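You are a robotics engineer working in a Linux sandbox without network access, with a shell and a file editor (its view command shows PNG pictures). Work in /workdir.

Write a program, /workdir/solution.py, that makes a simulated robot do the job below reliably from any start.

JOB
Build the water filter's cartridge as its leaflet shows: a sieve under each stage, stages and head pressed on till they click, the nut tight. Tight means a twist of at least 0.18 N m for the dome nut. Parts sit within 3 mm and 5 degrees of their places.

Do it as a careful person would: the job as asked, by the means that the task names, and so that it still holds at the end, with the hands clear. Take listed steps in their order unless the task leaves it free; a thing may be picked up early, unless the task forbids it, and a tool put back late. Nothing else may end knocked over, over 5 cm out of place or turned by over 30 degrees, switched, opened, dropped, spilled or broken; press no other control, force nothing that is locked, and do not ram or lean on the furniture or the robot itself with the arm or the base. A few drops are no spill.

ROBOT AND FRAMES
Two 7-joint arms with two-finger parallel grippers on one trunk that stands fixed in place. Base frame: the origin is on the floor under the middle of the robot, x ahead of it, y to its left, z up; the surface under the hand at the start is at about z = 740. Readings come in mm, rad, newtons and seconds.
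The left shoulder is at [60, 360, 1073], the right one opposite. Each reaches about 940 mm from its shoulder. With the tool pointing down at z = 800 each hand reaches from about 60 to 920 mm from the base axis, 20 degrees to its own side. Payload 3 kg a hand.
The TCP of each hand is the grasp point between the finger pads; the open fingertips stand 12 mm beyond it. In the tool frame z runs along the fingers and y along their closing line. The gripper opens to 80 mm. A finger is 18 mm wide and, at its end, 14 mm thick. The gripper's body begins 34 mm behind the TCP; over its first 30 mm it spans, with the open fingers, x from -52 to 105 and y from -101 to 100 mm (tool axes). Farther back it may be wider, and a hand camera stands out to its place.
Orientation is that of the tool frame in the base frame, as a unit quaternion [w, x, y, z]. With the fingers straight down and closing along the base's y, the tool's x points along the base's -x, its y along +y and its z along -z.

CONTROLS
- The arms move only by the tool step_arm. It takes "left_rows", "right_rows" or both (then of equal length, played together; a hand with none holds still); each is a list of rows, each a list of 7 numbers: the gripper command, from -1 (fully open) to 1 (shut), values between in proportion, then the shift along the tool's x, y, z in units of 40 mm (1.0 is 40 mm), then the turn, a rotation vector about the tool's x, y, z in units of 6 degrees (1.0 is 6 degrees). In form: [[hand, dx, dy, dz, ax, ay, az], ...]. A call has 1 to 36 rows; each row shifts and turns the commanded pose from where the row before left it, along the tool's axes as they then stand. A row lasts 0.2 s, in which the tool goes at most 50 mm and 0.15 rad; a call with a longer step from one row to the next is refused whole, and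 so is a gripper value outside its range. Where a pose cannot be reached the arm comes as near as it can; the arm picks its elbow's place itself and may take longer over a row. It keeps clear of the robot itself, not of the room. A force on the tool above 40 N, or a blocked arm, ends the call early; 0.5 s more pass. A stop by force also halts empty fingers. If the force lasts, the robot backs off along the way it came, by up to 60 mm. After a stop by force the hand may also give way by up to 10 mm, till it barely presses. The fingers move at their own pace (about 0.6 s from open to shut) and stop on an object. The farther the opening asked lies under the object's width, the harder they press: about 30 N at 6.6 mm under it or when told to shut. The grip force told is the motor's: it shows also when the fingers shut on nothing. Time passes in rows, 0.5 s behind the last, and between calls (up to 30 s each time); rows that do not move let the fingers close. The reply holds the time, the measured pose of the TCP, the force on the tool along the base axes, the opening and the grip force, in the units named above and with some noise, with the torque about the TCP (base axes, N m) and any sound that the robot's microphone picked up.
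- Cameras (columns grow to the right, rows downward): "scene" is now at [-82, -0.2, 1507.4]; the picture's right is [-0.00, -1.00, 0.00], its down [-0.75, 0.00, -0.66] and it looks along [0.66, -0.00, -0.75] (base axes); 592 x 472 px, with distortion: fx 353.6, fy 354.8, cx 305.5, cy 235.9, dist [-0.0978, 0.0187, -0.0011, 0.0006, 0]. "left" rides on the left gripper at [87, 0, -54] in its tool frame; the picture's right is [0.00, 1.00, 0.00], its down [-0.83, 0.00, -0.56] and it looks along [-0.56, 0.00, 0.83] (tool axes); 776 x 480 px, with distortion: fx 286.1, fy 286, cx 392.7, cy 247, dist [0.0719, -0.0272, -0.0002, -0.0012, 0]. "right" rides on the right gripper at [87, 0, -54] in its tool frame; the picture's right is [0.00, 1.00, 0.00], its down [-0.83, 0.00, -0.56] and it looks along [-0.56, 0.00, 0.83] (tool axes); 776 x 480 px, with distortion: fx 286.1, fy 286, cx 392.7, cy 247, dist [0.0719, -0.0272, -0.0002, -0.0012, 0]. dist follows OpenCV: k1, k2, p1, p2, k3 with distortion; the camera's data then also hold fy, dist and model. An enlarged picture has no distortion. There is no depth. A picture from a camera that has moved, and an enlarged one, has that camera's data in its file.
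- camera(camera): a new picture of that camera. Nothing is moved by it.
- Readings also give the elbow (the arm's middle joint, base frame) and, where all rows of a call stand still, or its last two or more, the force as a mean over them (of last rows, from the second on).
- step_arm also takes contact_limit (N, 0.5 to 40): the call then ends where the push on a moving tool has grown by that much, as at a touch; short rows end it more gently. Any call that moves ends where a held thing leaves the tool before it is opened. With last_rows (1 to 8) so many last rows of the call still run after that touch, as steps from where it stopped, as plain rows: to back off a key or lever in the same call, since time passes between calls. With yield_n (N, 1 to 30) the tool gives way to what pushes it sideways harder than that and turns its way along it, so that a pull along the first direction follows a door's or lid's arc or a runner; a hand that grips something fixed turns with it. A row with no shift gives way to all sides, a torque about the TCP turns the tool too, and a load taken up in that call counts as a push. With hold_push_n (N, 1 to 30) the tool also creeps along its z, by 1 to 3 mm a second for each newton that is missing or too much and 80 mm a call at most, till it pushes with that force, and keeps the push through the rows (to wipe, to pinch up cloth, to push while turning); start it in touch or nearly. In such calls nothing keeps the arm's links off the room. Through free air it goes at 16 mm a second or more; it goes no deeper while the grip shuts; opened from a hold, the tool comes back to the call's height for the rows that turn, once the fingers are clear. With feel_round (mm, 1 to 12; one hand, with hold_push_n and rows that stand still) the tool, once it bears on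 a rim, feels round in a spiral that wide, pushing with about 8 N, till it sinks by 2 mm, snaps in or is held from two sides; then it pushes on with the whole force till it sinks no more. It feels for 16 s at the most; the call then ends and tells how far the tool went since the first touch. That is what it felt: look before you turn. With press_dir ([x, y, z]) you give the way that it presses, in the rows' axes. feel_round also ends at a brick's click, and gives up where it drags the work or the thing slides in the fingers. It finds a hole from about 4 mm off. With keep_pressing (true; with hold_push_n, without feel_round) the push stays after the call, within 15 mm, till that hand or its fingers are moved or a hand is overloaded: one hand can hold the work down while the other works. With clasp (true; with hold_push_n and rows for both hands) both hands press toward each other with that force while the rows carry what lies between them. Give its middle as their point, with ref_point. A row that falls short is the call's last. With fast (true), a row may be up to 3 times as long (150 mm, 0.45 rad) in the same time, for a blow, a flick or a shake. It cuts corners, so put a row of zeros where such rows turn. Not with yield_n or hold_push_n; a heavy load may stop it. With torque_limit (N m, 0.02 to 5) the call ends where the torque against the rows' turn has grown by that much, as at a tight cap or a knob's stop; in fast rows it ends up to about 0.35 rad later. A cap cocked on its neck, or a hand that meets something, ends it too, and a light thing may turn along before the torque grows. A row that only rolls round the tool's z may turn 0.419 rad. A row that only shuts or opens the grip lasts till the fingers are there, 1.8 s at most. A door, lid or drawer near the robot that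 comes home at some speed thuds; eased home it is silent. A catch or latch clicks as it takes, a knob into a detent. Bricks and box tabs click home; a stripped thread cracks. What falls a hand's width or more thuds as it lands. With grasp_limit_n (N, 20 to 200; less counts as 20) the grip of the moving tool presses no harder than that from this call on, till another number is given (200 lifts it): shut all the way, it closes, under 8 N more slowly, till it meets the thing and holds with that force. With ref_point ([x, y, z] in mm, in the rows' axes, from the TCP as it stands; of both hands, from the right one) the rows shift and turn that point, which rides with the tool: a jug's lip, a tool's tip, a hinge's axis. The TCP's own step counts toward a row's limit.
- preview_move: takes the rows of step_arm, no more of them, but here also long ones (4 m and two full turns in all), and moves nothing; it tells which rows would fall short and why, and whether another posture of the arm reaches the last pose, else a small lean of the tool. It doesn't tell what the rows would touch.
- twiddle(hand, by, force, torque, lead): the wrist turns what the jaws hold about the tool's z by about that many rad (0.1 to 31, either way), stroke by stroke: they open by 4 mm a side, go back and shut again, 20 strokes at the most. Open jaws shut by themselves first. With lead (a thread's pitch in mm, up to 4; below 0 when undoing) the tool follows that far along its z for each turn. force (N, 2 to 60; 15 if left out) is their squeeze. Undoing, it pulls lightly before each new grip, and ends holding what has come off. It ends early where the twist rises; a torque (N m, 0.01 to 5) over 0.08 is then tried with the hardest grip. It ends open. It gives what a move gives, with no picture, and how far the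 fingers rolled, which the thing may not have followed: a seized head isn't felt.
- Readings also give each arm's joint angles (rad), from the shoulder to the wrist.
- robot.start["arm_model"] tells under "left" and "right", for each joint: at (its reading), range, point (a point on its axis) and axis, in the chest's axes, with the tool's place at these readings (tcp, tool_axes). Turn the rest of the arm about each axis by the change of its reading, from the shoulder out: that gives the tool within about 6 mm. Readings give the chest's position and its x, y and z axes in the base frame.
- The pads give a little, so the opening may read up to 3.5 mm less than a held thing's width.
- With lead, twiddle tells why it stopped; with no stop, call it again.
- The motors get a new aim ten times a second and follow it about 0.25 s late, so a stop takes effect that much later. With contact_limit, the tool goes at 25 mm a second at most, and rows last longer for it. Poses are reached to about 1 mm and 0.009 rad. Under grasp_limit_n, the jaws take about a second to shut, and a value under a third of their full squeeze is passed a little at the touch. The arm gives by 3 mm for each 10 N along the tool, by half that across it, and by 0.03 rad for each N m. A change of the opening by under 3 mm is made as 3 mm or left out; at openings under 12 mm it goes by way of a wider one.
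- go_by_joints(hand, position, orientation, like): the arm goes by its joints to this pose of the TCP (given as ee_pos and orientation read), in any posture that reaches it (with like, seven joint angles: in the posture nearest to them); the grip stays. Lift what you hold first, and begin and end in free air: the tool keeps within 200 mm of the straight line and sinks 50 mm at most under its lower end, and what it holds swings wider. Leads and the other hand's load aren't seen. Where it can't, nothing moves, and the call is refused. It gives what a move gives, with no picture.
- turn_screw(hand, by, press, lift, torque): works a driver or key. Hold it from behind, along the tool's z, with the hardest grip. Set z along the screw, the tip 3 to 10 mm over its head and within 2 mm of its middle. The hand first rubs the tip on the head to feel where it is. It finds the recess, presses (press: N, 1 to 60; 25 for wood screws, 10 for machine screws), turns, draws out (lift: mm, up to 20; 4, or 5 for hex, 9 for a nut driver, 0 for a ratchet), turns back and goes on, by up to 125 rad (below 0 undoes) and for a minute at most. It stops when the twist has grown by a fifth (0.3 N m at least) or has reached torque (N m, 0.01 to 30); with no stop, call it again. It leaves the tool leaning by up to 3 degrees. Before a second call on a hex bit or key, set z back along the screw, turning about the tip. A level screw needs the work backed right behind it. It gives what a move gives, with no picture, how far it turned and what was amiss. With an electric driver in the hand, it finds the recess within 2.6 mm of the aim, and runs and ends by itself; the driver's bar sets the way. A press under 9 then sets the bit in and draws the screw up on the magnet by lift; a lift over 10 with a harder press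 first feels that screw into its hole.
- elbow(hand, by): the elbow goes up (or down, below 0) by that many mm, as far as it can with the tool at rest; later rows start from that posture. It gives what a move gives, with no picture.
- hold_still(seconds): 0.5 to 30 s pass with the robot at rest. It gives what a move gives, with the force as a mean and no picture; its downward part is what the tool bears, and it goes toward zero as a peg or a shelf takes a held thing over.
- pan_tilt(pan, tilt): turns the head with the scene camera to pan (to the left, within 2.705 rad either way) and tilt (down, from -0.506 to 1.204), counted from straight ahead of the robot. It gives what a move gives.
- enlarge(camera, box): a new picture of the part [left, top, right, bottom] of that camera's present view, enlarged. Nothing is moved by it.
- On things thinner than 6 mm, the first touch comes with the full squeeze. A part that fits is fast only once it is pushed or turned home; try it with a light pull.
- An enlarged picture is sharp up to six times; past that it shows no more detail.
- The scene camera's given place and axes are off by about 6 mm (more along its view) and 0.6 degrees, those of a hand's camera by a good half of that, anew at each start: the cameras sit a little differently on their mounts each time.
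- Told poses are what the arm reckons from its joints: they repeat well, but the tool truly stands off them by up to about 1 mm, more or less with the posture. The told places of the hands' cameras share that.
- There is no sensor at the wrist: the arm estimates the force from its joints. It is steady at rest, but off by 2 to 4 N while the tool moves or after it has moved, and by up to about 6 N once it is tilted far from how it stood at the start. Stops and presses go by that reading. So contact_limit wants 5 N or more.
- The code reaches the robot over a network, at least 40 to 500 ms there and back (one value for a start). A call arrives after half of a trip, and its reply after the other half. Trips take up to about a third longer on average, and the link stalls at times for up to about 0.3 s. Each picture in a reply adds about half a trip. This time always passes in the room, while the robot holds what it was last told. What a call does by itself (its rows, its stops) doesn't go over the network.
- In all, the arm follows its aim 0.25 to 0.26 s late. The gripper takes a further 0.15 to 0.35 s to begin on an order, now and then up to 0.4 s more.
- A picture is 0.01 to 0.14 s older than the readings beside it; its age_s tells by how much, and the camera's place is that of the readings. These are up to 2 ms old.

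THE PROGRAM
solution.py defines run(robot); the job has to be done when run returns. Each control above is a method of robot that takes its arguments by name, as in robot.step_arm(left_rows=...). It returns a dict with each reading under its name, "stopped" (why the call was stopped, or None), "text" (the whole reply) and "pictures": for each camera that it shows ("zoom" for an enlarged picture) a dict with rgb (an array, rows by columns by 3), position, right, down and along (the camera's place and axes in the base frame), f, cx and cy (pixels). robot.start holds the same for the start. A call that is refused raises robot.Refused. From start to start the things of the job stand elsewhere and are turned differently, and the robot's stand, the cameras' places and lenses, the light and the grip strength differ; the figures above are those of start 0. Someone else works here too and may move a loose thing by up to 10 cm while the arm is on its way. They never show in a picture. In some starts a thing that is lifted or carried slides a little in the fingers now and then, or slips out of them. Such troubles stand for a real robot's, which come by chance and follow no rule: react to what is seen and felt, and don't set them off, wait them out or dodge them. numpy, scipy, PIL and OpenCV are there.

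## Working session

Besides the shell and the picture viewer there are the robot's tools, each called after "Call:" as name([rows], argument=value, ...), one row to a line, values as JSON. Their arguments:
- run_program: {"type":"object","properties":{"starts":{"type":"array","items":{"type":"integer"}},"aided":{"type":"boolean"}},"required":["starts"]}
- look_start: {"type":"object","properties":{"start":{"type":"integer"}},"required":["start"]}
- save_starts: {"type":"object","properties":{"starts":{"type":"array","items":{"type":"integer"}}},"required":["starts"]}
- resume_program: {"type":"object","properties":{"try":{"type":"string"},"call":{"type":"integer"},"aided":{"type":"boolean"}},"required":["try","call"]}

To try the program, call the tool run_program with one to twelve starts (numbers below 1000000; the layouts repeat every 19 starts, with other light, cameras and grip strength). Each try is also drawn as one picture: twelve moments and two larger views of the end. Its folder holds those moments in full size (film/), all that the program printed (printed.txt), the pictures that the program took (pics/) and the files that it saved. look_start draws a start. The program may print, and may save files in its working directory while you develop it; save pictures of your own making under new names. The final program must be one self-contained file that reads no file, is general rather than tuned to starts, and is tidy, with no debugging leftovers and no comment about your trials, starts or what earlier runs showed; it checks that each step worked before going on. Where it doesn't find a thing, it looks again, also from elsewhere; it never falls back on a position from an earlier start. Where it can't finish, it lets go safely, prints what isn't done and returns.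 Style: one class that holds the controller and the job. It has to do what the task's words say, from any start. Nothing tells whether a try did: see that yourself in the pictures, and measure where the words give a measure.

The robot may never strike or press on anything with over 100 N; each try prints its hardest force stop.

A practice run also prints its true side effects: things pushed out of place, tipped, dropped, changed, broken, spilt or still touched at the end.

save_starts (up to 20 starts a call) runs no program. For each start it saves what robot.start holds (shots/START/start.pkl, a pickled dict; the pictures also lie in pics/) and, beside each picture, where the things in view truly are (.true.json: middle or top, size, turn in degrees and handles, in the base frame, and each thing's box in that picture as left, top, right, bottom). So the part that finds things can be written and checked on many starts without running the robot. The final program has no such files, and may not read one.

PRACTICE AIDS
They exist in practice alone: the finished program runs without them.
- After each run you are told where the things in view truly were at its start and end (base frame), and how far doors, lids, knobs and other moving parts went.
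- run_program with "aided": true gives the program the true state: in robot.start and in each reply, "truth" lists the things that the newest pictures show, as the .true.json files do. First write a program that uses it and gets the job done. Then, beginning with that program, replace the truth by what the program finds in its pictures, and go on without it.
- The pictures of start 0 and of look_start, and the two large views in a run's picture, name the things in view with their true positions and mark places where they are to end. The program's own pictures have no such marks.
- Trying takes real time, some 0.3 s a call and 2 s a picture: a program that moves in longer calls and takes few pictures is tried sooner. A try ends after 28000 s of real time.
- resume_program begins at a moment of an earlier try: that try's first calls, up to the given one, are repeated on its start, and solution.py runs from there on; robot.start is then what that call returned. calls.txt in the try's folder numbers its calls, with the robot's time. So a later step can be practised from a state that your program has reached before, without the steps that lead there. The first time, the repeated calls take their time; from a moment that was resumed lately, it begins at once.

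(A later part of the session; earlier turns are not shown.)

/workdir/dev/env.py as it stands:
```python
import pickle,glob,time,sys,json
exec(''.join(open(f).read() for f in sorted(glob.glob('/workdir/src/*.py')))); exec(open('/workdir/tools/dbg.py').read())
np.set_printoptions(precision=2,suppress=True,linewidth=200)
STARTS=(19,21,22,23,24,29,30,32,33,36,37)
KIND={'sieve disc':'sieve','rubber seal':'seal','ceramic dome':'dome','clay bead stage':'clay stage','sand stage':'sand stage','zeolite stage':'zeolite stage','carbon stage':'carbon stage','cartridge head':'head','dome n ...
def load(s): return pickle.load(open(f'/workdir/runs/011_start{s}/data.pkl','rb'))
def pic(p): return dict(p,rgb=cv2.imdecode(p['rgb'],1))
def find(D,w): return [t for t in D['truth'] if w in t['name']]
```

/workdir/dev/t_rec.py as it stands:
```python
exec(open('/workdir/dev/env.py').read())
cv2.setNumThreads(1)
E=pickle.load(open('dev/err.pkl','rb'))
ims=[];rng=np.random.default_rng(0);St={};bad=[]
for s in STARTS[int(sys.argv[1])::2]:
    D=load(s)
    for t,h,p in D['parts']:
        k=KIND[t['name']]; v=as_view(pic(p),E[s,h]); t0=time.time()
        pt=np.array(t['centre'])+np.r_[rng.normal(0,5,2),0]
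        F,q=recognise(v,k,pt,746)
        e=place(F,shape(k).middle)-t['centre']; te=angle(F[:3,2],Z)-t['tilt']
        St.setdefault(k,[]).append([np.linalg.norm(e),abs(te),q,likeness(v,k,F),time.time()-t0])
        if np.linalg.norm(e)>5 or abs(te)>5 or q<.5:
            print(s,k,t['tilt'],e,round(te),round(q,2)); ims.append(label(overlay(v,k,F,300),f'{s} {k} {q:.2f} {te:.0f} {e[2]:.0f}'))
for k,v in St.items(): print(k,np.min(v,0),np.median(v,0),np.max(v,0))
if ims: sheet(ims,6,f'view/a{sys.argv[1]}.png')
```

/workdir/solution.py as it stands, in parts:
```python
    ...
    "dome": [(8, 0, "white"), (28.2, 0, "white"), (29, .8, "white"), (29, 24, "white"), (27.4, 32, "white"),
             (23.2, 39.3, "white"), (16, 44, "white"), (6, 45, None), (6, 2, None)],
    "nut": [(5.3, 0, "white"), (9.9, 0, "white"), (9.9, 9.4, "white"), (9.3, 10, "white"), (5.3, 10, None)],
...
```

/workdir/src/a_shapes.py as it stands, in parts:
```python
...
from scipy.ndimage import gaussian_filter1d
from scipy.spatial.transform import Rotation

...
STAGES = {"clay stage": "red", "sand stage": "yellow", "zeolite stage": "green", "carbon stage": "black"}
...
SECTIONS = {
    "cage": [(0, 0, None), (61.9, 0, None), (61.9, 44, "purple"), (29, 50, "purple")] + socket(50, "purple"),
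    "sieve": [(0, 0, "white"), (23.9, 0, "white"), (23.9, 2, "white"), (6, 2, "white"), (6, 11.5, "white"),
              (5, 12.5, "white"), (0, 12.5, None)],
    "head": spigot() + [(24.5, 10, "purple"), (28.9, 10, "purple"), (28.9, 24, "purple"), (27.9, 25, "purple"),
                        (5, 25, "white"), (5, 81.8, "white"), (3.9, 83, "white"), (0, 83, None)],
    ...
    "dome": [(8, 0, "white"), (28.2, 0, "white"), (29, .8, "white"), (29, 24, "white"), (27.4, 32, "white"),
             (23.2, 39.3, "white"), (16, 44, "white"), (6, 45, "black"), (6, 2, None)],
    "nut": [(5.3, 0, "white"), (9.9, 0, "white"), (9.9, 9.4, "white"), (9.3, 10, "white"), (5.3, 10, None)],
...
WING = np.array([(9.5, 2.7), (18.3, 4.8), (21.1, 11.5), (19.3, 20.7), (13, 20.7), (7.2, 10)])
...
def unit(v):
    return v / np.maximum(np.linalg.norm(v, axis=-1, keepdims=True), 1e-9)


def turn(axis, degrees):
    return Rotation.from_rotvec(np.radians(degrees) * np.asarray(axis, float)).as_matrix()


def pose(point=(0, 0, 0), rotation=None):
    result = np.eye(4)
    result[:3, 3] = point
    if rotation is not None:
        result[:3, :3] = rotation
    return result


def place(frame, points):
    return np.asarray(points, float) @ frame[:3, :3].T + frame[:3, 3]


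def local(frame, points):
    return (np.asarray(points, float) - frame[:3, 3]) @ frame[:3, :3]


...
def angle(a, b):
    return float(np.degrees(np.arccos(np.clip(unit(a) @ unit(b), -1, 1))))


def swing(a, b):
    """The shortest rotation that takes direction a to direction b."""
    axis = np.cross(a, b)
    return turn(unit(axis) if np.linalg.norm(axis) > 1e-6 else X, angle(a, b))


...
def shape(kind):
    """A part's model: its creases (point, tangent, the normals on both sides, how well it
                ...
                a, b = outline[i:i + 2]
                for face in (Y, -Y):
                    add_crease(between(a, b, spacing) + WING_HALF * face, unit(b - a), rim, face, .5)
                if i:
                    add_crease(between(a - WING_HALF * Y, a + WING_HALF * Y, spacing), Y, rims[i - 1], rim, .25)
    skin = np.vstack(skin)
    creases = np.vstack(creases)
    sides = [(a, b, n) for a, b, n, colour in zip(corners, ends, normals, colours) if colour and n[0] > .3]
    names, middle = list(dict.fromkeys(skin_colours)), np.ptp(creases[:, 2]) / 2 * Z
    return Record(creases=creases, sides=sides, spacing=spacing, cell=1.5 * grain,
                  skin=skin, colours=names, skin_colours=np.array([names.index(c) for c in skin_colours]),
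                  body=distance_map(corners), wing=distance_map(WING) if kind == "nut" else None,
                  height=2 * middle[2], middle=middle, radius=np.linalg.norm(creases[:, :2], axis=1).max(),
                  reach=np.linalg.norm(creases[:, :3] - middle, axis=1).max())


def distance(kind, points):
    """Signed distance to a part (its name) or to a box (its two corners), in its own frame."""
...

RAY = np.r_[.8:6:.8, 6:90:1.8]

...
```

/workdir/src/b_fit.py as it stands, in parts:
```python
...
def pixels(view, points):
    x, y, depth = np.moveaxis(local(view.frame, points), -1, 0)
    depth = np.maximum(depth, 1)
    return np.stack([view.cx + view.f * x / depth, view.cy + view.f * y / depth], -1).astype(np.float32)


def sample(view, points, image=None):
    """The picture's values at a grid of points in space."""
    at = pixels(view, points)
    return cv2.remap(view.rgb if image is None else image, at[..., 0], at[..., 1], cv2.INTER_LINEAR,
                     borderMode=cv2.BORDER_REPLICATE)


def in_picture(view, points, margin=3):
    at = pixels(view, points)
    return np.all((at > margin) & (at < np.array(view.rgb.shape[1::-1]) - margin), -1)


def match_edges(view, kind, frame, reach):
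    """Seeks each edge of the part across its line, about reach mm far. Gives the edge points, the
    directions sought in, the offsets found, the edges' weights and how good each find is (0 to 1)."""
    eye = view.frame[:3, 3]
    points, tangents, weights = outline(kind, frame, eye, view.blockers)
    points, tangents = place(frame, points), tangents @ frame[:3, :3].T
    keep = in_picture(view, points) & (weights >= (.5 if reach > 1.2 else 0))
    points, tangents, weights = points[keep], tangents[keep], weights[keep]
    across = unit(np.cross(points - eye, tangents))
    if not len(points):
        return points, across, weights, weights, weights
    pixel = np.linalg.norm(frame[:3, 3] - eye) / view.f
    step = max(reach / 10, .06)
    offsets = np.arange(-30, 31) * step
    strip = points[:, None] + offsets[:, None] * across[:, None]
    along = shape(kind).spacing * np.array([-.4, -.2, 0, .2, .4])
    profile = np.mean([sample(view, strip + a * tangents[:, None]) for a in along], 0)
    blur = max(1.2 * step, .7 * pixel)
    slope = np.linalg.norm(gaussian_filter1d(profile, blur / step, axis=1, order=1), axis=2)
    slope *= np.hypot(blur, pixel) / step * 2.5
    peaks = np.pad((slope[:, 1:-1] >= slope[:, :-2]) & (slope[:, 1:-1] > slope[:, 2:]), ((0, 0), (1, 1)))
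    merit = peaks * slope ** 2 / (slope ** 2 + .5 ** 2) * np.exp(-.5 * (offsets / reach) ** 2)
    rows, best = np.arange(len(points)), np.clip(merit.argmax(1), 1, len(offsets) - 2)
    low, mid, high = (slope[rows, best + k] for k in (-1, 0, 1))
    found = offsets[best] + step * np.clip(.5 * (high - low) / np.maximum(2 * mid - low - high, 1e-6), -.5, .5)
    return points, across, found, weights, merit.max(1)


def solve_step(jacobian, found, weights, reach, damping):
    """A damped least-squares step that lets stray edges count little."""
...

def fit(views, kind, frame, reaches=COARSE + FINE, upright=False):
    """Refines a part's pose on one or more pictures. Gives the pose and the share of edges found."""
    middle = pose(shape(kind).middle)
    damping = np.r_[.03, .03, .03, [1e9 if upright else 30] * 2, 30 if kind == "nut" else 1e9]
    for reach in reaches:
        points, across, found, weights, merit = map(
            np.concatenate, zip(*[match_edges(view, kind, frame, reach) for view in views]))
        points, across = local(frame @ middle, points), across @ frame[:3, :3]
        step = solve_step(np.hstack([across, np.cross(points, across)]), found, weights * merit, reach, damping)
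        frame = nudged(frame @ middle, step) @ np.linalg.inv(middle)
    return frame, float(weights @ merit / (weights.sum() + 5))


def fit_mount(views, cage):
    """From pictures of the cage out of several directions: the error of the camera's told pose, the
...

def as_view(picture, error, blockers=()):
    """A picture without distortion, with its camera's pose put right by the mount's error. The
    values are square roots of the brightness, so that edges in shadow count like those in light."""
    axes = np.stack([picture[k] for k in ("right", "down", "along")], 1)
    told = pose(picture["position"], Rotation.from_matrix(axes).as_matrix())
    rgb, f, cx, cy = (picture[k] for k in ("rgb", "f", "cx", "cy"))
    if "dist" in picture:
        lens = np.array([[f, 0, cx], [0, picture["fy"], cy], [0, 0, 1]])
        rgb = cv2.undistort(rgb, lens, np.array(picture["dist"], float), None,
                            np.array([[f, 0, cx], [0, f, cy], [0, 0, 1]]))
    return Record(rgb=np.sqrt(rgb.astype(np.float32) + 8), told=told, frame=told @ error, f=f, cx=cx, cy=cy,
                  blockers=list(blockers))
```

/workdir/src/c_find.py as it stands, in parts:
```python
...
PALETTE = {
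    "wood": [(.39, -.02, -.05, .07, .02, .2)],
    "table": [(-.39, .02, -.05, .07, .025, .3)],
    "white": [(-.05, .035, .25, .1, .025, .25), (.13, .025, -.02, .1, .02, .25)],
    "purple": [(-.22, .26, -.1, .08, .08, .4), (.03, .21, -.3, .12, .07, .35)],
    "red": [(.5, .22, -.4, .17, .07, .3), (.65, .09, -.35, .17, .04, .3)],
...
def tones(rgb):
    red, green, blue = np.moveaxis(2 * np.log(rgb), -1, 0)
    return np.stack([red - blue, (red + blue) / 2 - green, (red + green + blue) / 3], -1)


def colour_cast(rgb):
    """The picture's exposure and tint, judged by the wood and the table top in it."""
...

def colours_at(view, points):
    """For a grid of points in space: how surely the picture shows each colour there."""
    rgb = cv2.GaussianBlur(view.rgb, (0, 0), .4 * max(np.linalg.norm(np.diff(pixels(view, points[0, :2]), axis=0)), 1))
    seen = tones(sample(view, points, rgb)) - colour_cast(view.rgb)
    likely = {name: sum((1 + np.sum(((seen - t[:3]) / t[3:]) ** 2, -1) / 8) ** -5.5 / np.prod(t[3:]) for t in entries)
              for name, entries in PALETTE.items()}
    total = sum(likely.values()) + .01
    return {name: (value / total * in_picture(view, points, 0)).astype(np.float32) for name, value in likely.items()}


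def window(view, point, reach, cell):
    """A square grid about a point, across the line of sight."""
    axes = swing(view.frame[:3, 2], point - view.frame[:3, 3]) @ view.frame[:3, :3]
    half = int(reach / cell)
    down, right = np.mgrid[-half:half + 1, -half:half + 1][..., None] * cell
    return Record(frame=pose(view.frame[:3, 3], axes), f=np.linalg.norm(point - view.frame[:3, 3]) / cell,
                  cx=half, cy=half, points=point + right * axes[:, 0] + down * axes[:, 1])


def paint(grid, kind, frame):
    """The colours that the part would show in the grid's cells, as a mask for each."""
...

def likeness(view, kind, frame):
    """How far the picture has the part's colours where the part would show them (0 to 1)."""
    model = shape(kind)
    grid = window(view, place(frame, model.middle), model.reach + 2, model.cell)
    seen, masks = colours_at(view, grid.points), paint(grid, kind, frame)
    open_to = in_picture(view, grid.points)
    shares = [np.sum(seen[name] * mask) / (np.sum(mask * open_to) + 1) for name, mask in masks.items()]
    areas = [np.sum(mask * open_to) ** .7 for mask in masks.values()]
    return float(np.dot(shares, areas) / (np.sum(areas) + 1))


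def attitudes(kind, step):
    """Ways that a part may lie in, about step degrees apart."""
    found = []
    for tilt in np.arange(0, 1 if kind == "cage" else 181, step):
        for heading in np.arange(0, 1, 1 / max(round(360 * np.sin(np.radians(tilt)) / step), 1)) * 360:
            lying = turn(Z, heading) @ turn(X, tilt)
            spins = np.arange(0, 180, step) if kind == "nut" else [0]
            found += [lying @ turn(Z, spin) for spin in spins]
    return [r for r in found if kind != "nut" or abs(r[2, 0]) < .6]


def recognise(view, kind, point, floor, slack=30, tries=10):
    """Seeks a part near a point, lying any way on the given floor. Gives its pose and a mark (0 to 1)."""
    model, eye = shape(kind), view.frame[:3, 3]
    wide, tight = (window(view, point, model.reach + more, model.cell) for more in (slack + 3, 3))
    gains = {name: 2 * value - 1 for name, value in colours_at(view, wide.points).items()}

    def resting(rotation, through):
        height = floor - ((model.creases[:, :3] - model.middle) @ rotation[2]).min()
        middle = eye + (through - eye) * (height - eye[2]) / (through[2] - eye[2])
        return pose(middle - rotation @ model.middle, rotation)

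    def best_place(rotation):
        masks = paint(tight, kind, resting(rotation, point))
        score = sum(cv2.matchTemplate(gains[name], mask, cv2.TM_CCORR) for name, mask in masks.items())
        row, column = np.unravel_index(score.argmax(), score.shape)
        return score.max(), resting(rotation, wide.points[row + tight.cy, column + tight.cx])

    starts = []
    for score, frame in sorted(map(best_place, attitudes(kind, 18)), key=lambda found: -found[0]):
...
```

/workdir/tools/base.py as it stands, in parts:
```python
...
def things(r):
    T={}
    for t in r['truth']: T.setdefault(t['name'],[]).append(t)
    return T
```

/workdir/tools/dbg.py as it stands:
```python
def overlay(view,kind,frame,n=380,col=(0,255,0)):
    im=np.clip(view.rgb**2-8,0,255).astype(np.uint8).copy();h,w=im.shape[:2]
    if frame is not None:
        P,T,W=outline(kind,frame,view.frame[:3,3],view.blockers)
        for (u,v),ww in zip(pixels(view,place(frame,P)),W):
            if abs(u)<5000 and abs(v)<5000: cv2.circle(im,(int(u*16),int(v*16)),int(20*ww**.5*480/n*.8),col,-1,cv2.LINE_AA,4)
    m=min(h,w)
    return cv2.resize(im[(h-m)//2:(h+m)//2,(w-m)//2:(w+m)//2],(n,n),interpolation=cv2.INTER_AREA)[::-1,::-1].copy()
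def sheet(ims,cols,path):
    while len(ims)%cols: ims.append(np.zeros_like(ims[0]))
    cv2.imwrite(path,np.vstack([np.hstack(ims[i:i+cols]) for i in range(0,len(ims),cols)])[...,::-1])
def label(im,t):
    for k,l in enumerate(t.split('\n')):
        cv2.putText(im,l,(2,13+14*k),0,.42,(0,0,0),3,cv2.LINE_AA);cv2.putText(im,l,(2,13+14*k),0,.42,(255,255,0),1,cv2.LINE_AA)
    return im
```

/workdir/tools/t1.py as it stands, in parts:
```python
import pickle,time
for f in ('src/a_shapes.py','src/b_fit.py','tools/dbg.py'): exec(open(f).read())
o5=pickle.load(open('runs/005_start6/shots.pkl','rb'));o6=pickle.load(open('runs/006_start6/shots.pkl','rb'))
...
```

View /workdir/view/a1.png

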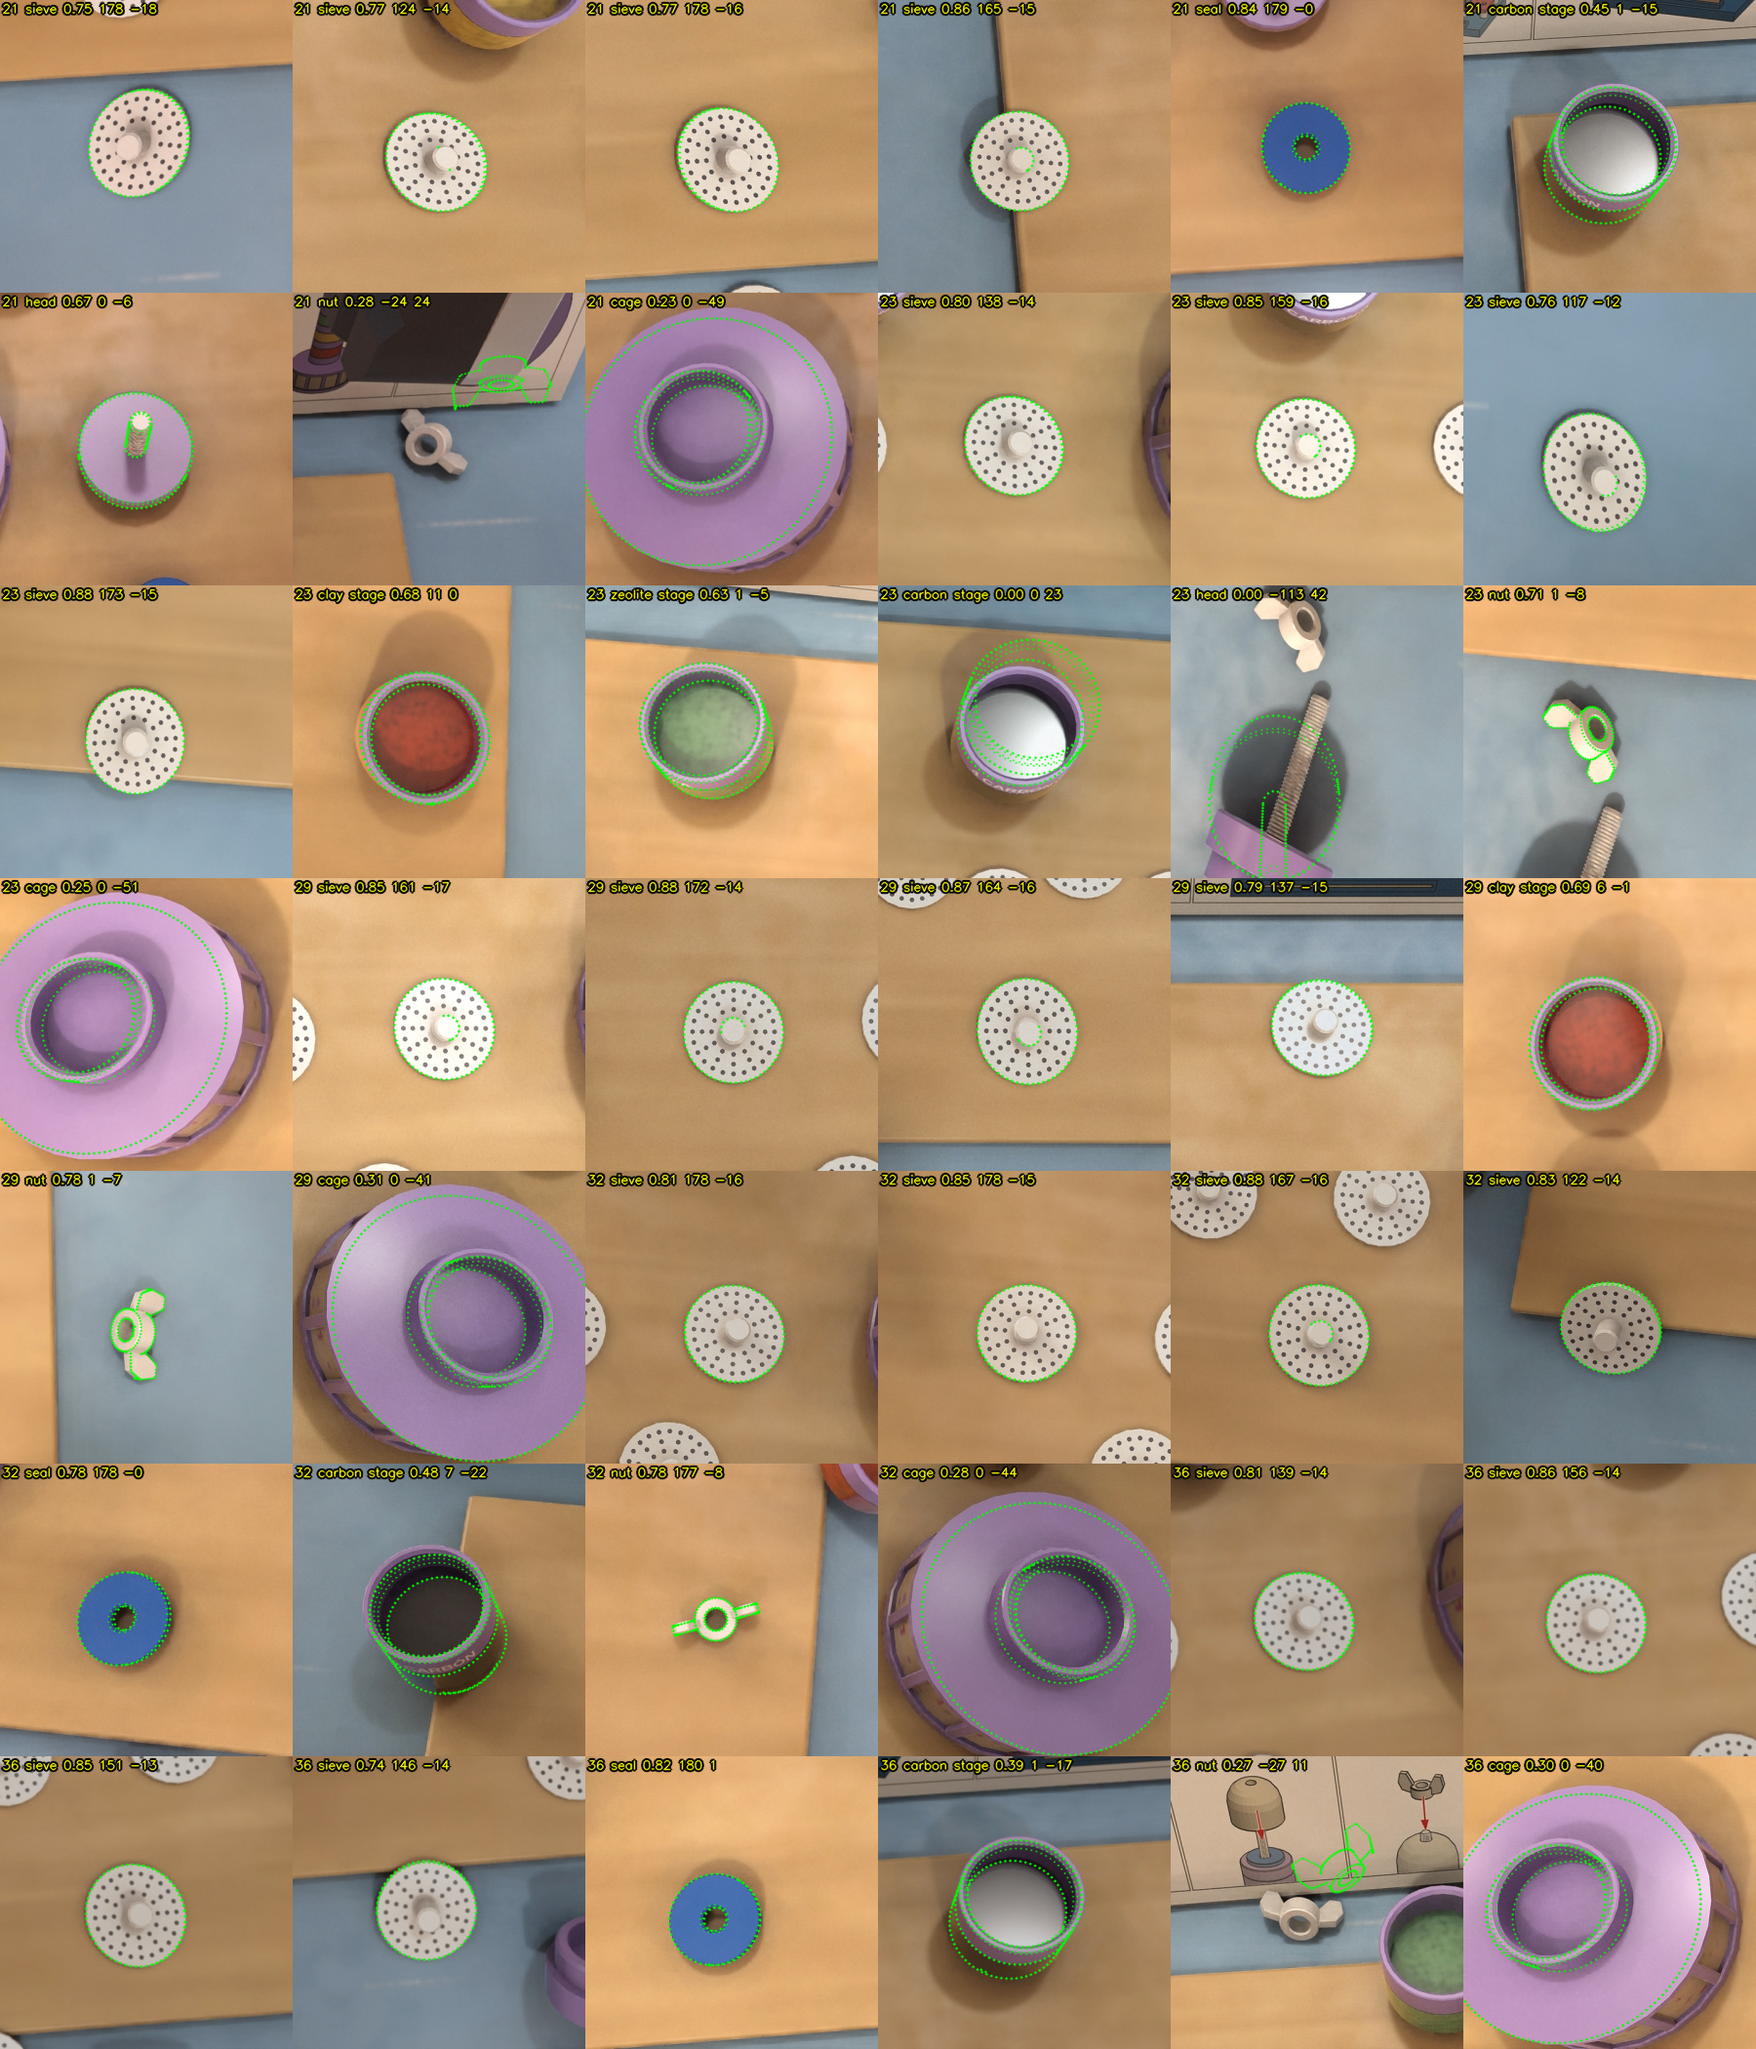

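```bash
cd /workdir && python3 - <<'EOF'
s=open('src/a_shapes.py').read()
s=s.replace("np.ptp(creases[:, 2]) / 2 * Z","creases[:, 2].max() / 2 * Z")
s=s.replace('''(16, 44, "white"), (6, 45, "black"), (6, 2, None)]''','''(16, 44, "white"), (6, 45, None), (6, 2, None)]''')
s=s.replace("reach=np.linalg.norm(creases[:, :3] - middle, axis=1).max())","reach=np.linalg.norm(skin - middle, axis=1).max(), hull=skin[ConvexHull(skin).vertices[::3]])")
s=s.replace("from scipy.spatial.transform","from scipy.spatial import ConvexHull\nfrom scipy.spatial.transform")
s=s.replace('''RAY = np.r_''','''def surface(kind, spacing=20):
    """Points on the outside of a part or a box, in its own frame."""
    if isinstance(kind, str):
        return shape(kind).hull
    lines = [np.linspace(low, high, int((high - low) / spacing) + 2) for low, high in zip(*kind)]
    points = np.stack(np.meshgrid(*lines), -1).reshape(-1, 3)
    return points[distance(kind, points) > -.01]


RAY = np.r_''')
open('src/a_shapes.py','w').write(s)

s=open('src/b_fit.py').read()
s=s.replace('''    """Refines a part's pose on one or more pictures. Gives the pose and the share of edges found."""''','''    """Refines a part's pose on a picture. Gives the pose, the share of its edges found, and by how
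    many mm of edge the finds outweigh the misses."""''')
s=s.replace("def fit(views, kind","def fit(view, kind")
s=s.replace('''map(
            np.concatenate, zip(*[match_edges(view, kind, frame, reach) for view in views]))''',"match_edges(view, kind, frame, reach)")
s=s.replace("return frame, float(weights @ merit / (weights.sum() + 5))\n\n\ndef fit_mount","return frame, weights @ merit / (weights.sum() + 5), weights @ (merit - .3) * shape(kind).spacing\n\n\ndef fit_mount")
s=s.replace("def as_view(picture, error, blockers=()):","def as_view(picture, error):")
s=s.replace(''' f=f, cx=cx, cy=cy,
                  blockers=list(blockers))''',''' f=f, cx=cx, cy=cy,
                  blockers=[], known=np.zeros(rgb.shape[:2], np.float32))


def cover(view, solids):
    """Marks the places in the picture that show these known things."""
    for solid, at in solids:
        points = place(at, surface(solid))
        points = points[local(view.frame, points)[:, 2] > 15]
        if len(points):
            cv2.fillConvexPoly(view.known, cv2.convexHull(pixels(view, points).astype(np.int32)), 1)''')
open('src/b_fit.py','w').write(s)

s=open('src/c_find.py').read()
s=s[:s.index("def colours_at")]+'''def colours_at(view, points):
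    """For a grid of points in space: how surely the picture shows each colour there. "open" tells
    where it shows anything that is not known yet."""
    cell = np.linalg.norm(np.diff(pixels(view, points[len(points) // 2, :2]), axis=0))
    seen = tones(sample(view, points, cv2.GaussianBlur(view.rgb, (0, 0), .4 * np.clip(cell, 1, 9))))
    seen -= colour_cast(view.rgb)
    likely = {name: sum((1 + np.sum(((seen - t[:3]) / t[3:]) ** 2, -1) / 8) ** -5.5 / np.prod(t[3:]) for t in entries)
              for name, entries in PALETTE.items()}
    likely["open"] = sum(likely.values()) + .01
    likely["black"] = likely["black"] + .7 * likely["white"]  # the carbon's top mirrors the lamps
    scale = in_picture(view, points, 0) * (1 - sample(view, points, view.known)) / likely["open"]
    return {name: (value * scale).astype(np.float32) for name, value in likely.items()}


'''+s[s.index("def window"):s.index("def likeness")]+'''def likeness(view, kind, frame):
    """How far the picture has the part's colours where the part would show them (0 to 1)."""
    model = shape(kind)
    grid = window(view, place(frame, model.middle), model.reach + 2, model.cell)
    seen, masks = colours_at(view, grid.points), paint(grid, kind, frame)
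    found, areas = np.array([(np.sum(seen[name] * mask), np.sum(seen["open"] * mask)) for name, mask in masks.items()]).T
    return found.sum() / (areas.sum() + 5)


def unlike(kind, a, b):
    """By how many degrees two poses of a part differ."""
    wings = min(angle(a[:3, 0], side * b[:3, 0]) for side in (1, -1)) if kind == "nut" else 0
    return max(angle(a[:3, 2], b[:3, 2]), wings)


def at_height(view, point, height):
    """The point at this height that the camera sees in line with the given one."""
    eye = view.frame[:3, 3]
    return eye + (point - eye) * (height - eye[2]) / (point[2] - eye[2])


def seek(view, kind, guesses, slack, tries, belief=lambda frame: 1):
    """Slides each guess of a part's pose to where the colours agree best, and fits the most promising
    ones to the edges. Gives the best pose and a mark for it (0 to 1)."""
    model = shape(kind)
    point = place(guesses[0], model.middle)
    wide, tight = (window(view, point, model.reach + more, model.cell) for more in (slack + 4, 4))
    seen = colours_at(view, wide.points)
    gains = {name: value - seen["open"] * (.2 if name in STAGES.values() else .5) for name, value in seen.items()}

    def slid(frame):
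        score = sum(cv2.matchTemplate(gains[name], mask, cv2.TM_CCORR) for name, mask in paint(tight, kind, frame).items())
        row, column = np.unravel_index(score.argmax(), score.shape)
        middle = place(frame, model.middle)
        return score.max(), pose(at_height(view, wide.points[row + tight.cy, column + tight.cx], middle[2]) - middle) @ frame

    starts, results = [], []
    ranked = [slid(frame) for frame in guesses]
    for _, frame in ranked[:1] + sorted(ranked[1:], key=lambda found: -found[0]):
        if len(starts) < tries and all(unlike(kind, frame, other) > 16 for other in starts):
            starts.append(frame)
    for start in starts:
        frame, share, evidence = fit(view, kind, start, upright=kind == "cage")
        results.append((evidence * belief(frame), share * belief(frame), frame))
    _, share, frame = max(results, key=lambda found: found[0])
    return frame, share * likeness(view, kind, frame) ** .5


@lru_cache(None)
def attitudes(kind, step=15):
    """The ways that a part can lie in, upright first."""
    found = []
    for tilt in range(0, {"cage": 0, "seal": 45, "nut": 140, "head": 140}.get(kind, 180) + 1, step):
        for heading in np.linspace(0, 360, max(round(360 * np.sin(np.radians(tilt)) / step), 1), endpoint=False):
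            spins = range(0, 180, step) if kind == "nut" else [0]
            found += [turn(Z, heading) @ turn(X, tilt) @ turn(Z, spin) for spin in spins]
    return [r for r in found if kind != "nut" or abs(r[2, 0]) < .5]


def recognise(view, kind, point, floor, slack=25):
    """Seeks a part that lies near a point, any way round. floor gives the ground's height under points."""
    model = shape(kind)

    def gap(frame):
        points = place(frame, model.hull)
        return np.min(points[:, 2] - floor(points))

    def resting(rotation):
        frame = pose(point - rotation @ model.middle, rotation)
        return pose(at_height(view, point, point[2] - gap(frame)) - point) @ frame

    def belief(frame):
        leeway = 8 if kind == "seal" else 0  # it lies on a block
        fair = np.exp(-.5 * (max(abs(gap(frame) - leeway / 2) - leeway / 2 - 5, 0) / 8) ** 2)
        return fair * (1 if frame[2, 2] > .7 else .9)

    return seek(view, kind, [resting(rotation) for rotation in attitudes(kind)], slack, 14, belief)
'''
open('src/c_find.py','w').write(s)
EOF
cat >> dev/env.py <<'EOF'
def scene_of(D):
    t=find(D,'board')[0]; B=pose(t['centre'][:2]+[752],turn(Z,t['yaw']+90))
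    def floor(p):
        l=local(B,p); return np.where((abs(l[...,0])<140)&(abs(l[...,1])<340),752.,740.)
    L=[(((0,-230,0),(4,230,305)),pose(l['centre'][:2]+[740],turn(Z,l['yaw']+90))@pose([-96.5,0,0],turn(Y,29))) for l in find(D,'leaflet')]
    return B,floor,L
EOF
sed -i 's/    D=load(s)$/    D=load(s); B,floor,L=scene_of(D)/; s/F,q=recognise(v,k,pt,746)/cover(v,L); F,q=recognise(v,k,pt,floor)/; s/if np.linalg.norm(e)>5 or/if np.linalg.norm(e)>9 or/; s/\[np.linalg.norm(e),abs(te)/[e[2],abs(te)/' dev/t_rec.py
export OMP_NUM_THREADS=1 OPENBLAS_NUM_THREADS=1; python3 dev/t_rec.py 0 > /tmp/o0 2>&1 & python3 dev/t_rec.py 1 > /tmp/o1 2>&1; wait; cat /tmp/o0 /tmp/o1
```

```text
22 sieve 0 [-1.22 -0.59 -7.15] 5 0.69
22 sieve 0 [-0.73 -1.1  -4.73] 11 0.68
22 head 112 [ -1.3    2.56 -11.08] 0 0.37
30 sieve 0 [ 0.74 -4.72 -7.84] 0 0.72
30 nut 17 [ 0.04 -6.09 -7.9 ] -1 0.66
33 clay stage 0 [ 3.56 -0.86  3.75] 17 0.53
33 head 102 [-0.66 -2.05  3.84] -1 0.49
37 sieve 0 [ 7.34 -1.45 -6.09] 0 0.7
37 clay stage 0 [ 0.62  1.85 -1.44] 0 0.5
37 head 113 [-0.55  0.06  3.44] -3 0.44
37 nut 0 [ 2.21 -1.57 -9.54] 16 0.41
sieve [-7.97  0.08  0.63  0.92  0.39] [-5.    0.42  0.77  0.96  0.43] [-2.73 10.78  0.87  0.98  0.45]
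seal [-0.52  0.99  0.73  0.86  0.33] [0.25 1.19 0.76 0.87 0.39] [1.64 1.49 0.81 0.89 0.44]
dome [-2.43  0.72  0.74  0.87  0.59] [-0.19  1.2   0.78  0.94  0.62] [0.03 2.   0.84 0.96 0.71]
clay stage [-1.44  0.1   0.5   0.46  1.1 ] [-0.38  0.27  0.71  0.8   1.26] [ 3.75 17.14  0.8   0.91  1.35]
sand stage [-2.24  0.02  0.5   0.39  1.13] [-0.58  0.38  0.71  0.76  1.28] [0.64 0.45 0.78 0.84 1.32]
zeolite stage [-1.29  0.17  0.6   0.73  1.11] [-0.94  0.31  0.72  0.83  1.25] [0.23 0.45 0.78 0.88 1.29]
carbon stage [-1.33  0.28  0.51  0.73  1.12] [-0.56  0.44  0.65  0.82  1.25] [1.75 1.18 0.79 0.87 1.25]
head [-11.08   0.02   0.37   0.86   1.01] [-2.73  0.81  0.5   0.92  1.03] [3.84 3.4  0.79 0.93 1.14]
nut [-9.54  0.14  0.41  0.71  1.31] [-5.47  0.94  0.67  0.86  1.39] [-0.7  16.01  0.74  0.94  1.44]
cage [-1.27  0.    0.76  0.98  0.11] [-0.04  0.    0.8   0.98  0.11] [1.9  0.   0.84 0.99 0.13]
21 sieve 0 [-0.71  5.61 -8.01] 2 0.66
21 sieve 0 [ 0.67  0.07 -5.61] 5 0.79
21 nut 124 [-0.46 -0.84  2.95] -119 0.36
23 sieve 0 [-7.45 -0.13 -5.9 ] 2 0.67
23 clay stage 0 [-2.87 -2.49 -4.18] 7 0.66
23 head 113 [ -7.49   4.29 -10.36] 6 0.28
32 head 113 [ 9.16 -7.37 27.79] -84 0.48
36 head 113 [-3.07  0.12 -3.21] 0 0.48
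sieve [-8.01  0.17  0.66  0.92  0.4 ] [-5.38  0.59  0.74  0.96  0.43] [-3.47  5.2   0.86  0.97  0.45]
seal [-0.22  0.64  0.78  0.86  0.35] [0.21 0.92 0.8  0.87 0.37] [1.36 1.21 0.81 0.87 0.41]
dome [-1.24  0.76  0.76  0.91  0.59] [-0.64  1.23  0.78  0.92  0.62] [0.06 1.54 0.82 0.93 0.63]
clay stage [-4.18  0.08  0.66  0.85  1.16] [-1.27  0.23  0.76  0.87  1.19] [-0.38  7.37  0.78  0.92  1.24]
sand stage [-1.05  0.12  0.54  0.76  1.2 ] [-0.8   0.38  0.74  0.81  1.25] [0.61 0.81 0.75 0.85 1.27]
zeolite stage [-1.13  0.13  0.71  0.8   1.17] [-0.84  0.15  0.74  0.82  1.25] [-0.31  0.19  0.75  0.84  1.31]
carbon stage [-3.01  0.21  0.62  0.75  1.13] [-0.55  0.26  0.7   0.78  1.27] [0.17 0.46 0.75 0.83 1.33]
head [-10.36   0.28   0.28   0.75   0.71] [-3.21  0.36  0.48  0.88  1.07] [27.79 84.03  0.75  0.93  1.11]
nut [-7.85  0.87  0.36  0.68  1.32] [-6.71  2.71  0.66  0.88  1.36] [  2.95 119.     0.75   0.92   1.43]
cage [-1.38  0.    0.8   0.98  0.11] [-0.07  0.    0.81  0.99  0.12] [0.29 0.   0.83 0.99 0.13]
```

```bash
cd /workdir && cat > dev/t_dim.py <<'EOF'
exec(open('/workdir/dev/env.py').read())
E=pickle.load(open('dev/err.pkl','rb'))
R={}; ims=[]
for s in STARTS:
    D=load(s); B,floor,L=scene_of(D)
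    for t,h,p in D['parts']:
        k=KIND[t['name']]
        if t['tilt']>2 and k not in('head','nut'): continue
        v=as_view(pic(p),E[s,h]); cover(v,L)
        F,q=recognise(v,k,np.array(t['centre']),floor)
        if abs(angle(F[:3,2],Z)-t['tilt'])>4: continue
        m=place(F,shape(k).middle)
        if t['tilt']<=2: F=pose(F[:3,3],swing(F[:3,2],Z)@F[:3,:3]); F=pose(m-place(F,shape(k).middle))@F; z=t['foot_top_z'][0]+shape(k).middle[2]
        else: z=t['centre'][2]
        F=pose(at_height(v,m,z)-m)@F
        for it in range(4):
            P,A,f,w,mer=match_edges(v,k,F,.6); J=A[:,:2]
            st=solve_step(J,f,w*mer,.6,[.01,.01]); F=pose([*st,0])@F
        P,A,f,w,mer=match_edges(v,k,F,.6); Pl=local(F,P); Al=A@F[:3,:3]; r=np.hypot(*Pl[:,:2].T); ar=(Al[:,:2]*Pl[:,:2]).sum(1)/r
        for i in range(len(P)):
            key=(round(r[i],1),round(Pl[i,2],1))
            if k=='nut' and abs(abs(Pl[i,1])-2.25)<.01 and r[i]>7.4 and key not in((9.9,0),(9.9,9.4),(9.3,10)):
                x=np.array([abs(Pl[i,0]),Pl[i,2]]); j=np.argmin([abs(np.linalg.norm(x-a)+np.linalg.norm(x-b)-np.linalg.norm(a-b)) for a,b in zip(WING[:-1],WING[1:])])
                d=unit(WING[j+1]-WING[j]); n=np.array([d[1]*np.sign(Pl[i,0]),0,-d[0]])
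                R.setdefault((k,'wing',int(j)),[]).append((Al[i]@n,Al[i,1]*np.sign(Pl[i,1]),f[i],mer[i]))
            elif key in [(round(a,1),round(b,1)) for a,b,c in SECTIONS[k]]: R.setdefault(('stage' if 'stage' in k else k,*map(float,key)),[]).append((ar[i],Al[i,2],f[i],mer[i]))
            elif k=='head' and key[0]==5: R.setdefault((k,'stud',0),[]).append((ar[i],Al[i,2],f[i],mer[i]))
        if k in('nut','head'): ims.append(cv2.resize(overlay(v,k,F,600)[150:450,150:450] if k=='nut' else overlay(v,k,F,600),(300,300)))
for key,v in sorted(R.items(),key=str):
    v=np.array(v)
    if len(v)<30: continue
    st=solve_step(v[:,:2],v[:,2],v[:,3]**2,.5,[.5,.5]); print(key,len(v),'dr,dz',st,'merit',v[:,3].mean().round(2),'rms',np.median(abs(v[:,2]-v[:,:2]@st)).round(2))
sheet(ims,6,'view/a.png')
EOF
OMP_NUM_THREADS=1 python3 dev/t_dim.py
```

```text
('cage', 25.1, 50.0) 361 dr,dz [-0.01 -0.07] merit 0.79 rms 0.09
('cage', 25.1, 63.5) 693 dr,dz [-0.07 -0.01] merit 0.93 rms 0.05
('cage', 26.6, 65.0) 726 dr,dz [-0.04  0.06] merit 0.93 rms 0.05
('cage', 28.4, 65.0) 781 dr,dz [-0.06  0.07] merit 0.86 rms 0.09
('cage', 29.0, 50.0) 401 dr,dz [-0.07  0.49] merit 0.79 rms 0.07
('cage', 29.0, 64.4) 792 dr,dz [-0.19 -0.28] merit 0.82 rms 0.12
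('cage', 61.9, 44.0) 1667 dr,dz [-0.04 -0.01] merit 0.94 rms 0.12
('dome', 27.4, 32.0) 172 dr,dz [-0.22  0.26] merit 0.95 rms 0.04
('dome', 29.0, 0.8) 251 dr,dz [-0.15  0.22] merit 0.81 rms 0.08
('dome', 29.0, 24.0) 263 dr,dz [-0.05 -0.04] merit 0.95 rms 0.04
('dome', 6.0, 45.0) 150 dr,dz [-0.57  0.46] merit 0.6 rms 0.09
('head', 'stud', 0) 392 dr,dz [-0.06 -0.  ] merit 0.87 rms 0.12
('head', 20.5, -0.0) 306 dr,dz [-0.89 -0.03] merit 0.53 rms 0.23
('head', 20.5, 10.0) 83 dr,dz [-0.05  0.09] merit 0.22 rms 0.53
('head', 23.5, -0.0) 338 dr,dz [-0.34 -0.02] merit 0.72 rms 0.2
('head', 24.5, 1.0) 226 dr,dz [-0.1   0.13] merit 0.68 rms 0.23
('head', 24.5, 10.0) 192 dr,dz [ 0.19 -0.06] merit 0.73 rms 0.15
('head', 27.9, 25.0) 393 dr,dz [-0.01 -0.1 ] merit 0.91 rms 0.09
('head', 28.9, 10.0) 412 dr,dz [-0.14  0.04] merit 0.75 rms 0.15
('head', 28.9, 24.0) 492 dr,dz [ 0.02 -0.2 ] merit 0.84 rms 0.11
('head', 3.9, 83.0) 78 dr,dz [ 0.04 -0.01] merit 0.87 rms 0.14
('head', 5.0, 25.0) 33 dr,dz [-0.1   0.14] merit 0.93 rms 0.03
('head', 5.0, 81.8) 97 dr,dz [ 0.01 -0.15] merit 0.77 rms 0.2
('nut', 'wing', 0) 116 dr,dz [-0.   -0.04] merit 0.81 rms 0.14
('nut', 'wing', 1) 116 dr,dz [-0.18 -0.11] merit 0.77 rms 0.13
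('nut', 'wing', 2) 136 dr,dz [-0.25 -0.15] merit 0.7 rms 0.21
('nut', 'wing', 3) 80 dr,dz [-0.17 -0.13] merit 0.81 rms 0.12
('nut', 'wing', 4) 153 dr,dz [-0.21 -0.13] merit 0.73 rms 0.17
('nut', 5.3, -0.0) 137 dr,dz [-0.01  0.31] merit 0.9 rms 0.1
('nut', 5.3, 10.0) 168 dr,dz [-0.07 -0.1 ] merit 0.97 rms 0.05
('nut', 9.3, 10.0) 230 dr,dz [0.19 0.14] merit 0.74 rms 0.24
('nut', 9.9, -0.0) 233 dr,dz [-0.08  0.11] merit 0.88 rms 0.08
('nut', 9.9, 9.4) 302 dr,dz [-0.01 -0.4 ] merit 0.91 rms 0.07
('seal', 20.5, 5.0) 561 dr,dz [0.08 0.34] merit 0.85 rms 0.18
('seal', 20.9, -0.0) 249 dr,dz [0.03 0.49] merit 0.96 rms 0.04
('seal', 20.9, 4.6) 572 dr,dz [ 0.05 -0.43] merit 0.96 rms 0.03
('seal', 5.5, 1.0) 81 dr,dz [-0.02  0.02] merit 0.91 rms 0.08
('seal', 5.5, 4.0) 154 dr,dz [-0.08 -0.08] merit 0.97 rms 0.04
('seal', 6.5, 5.0) 176 dr,dz [-0.  0.] merit 0.89 rms 0.03
('sieve', 23.9, 0.0) 793 dr,dz [-0.25 -0.51] merit 0.78 rms 0.21
('sieve', 23.9, 2.0) 1963 dr,dz [-0.17  0.06] merit 0.93 rms 0.09
('sieve', 5.0, 12.5) 462 dr,dz [-0.02  0.05] merit 0.83 rms 0.09
('sieve', 6.0, 11.5) 495 dr,dz [ 0.   -0.05] merit 0.8 rms 0.11
('sieve', 6.0, 2.0) 297 dr,dz [-0.    0.55] merit 0.76 rms 0.1
('stage', 24.5, 1.0) 133 dr,dz [0.13 0.11] merit 0.84 rms 0.21
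('stage', 25.1, 30.5) 1273 dr,dz [ 0.03 -0.1 ] merit 0.88 rms 0.06
('stage', 25.1, 44.0) 2268 dr,dz [-0.02 -0.09] merit 0.97 rms 0.05
('stage', 26.6, 45.5) 2376 dr,dz [-0.    0.02] merit 0.94 rms 0.04
('stage', 28.4, 45.5) 2556 dr,dz [0.01 0.06] merit 0.91 rms 0.08
('stage', 29.0, 10.0) 1126 dr,dz [-0.03  0.34] merit 0.88 rms 0.05
('stage', 29.0, 30.5) 1126 dr,dz [-0.06 -0.14] merit 0.88 rms 0.16
('stage', 29.0, 44.9) 2592 dr,dz [-0.05 -0.15] merit 0.86 rms 0.14
```

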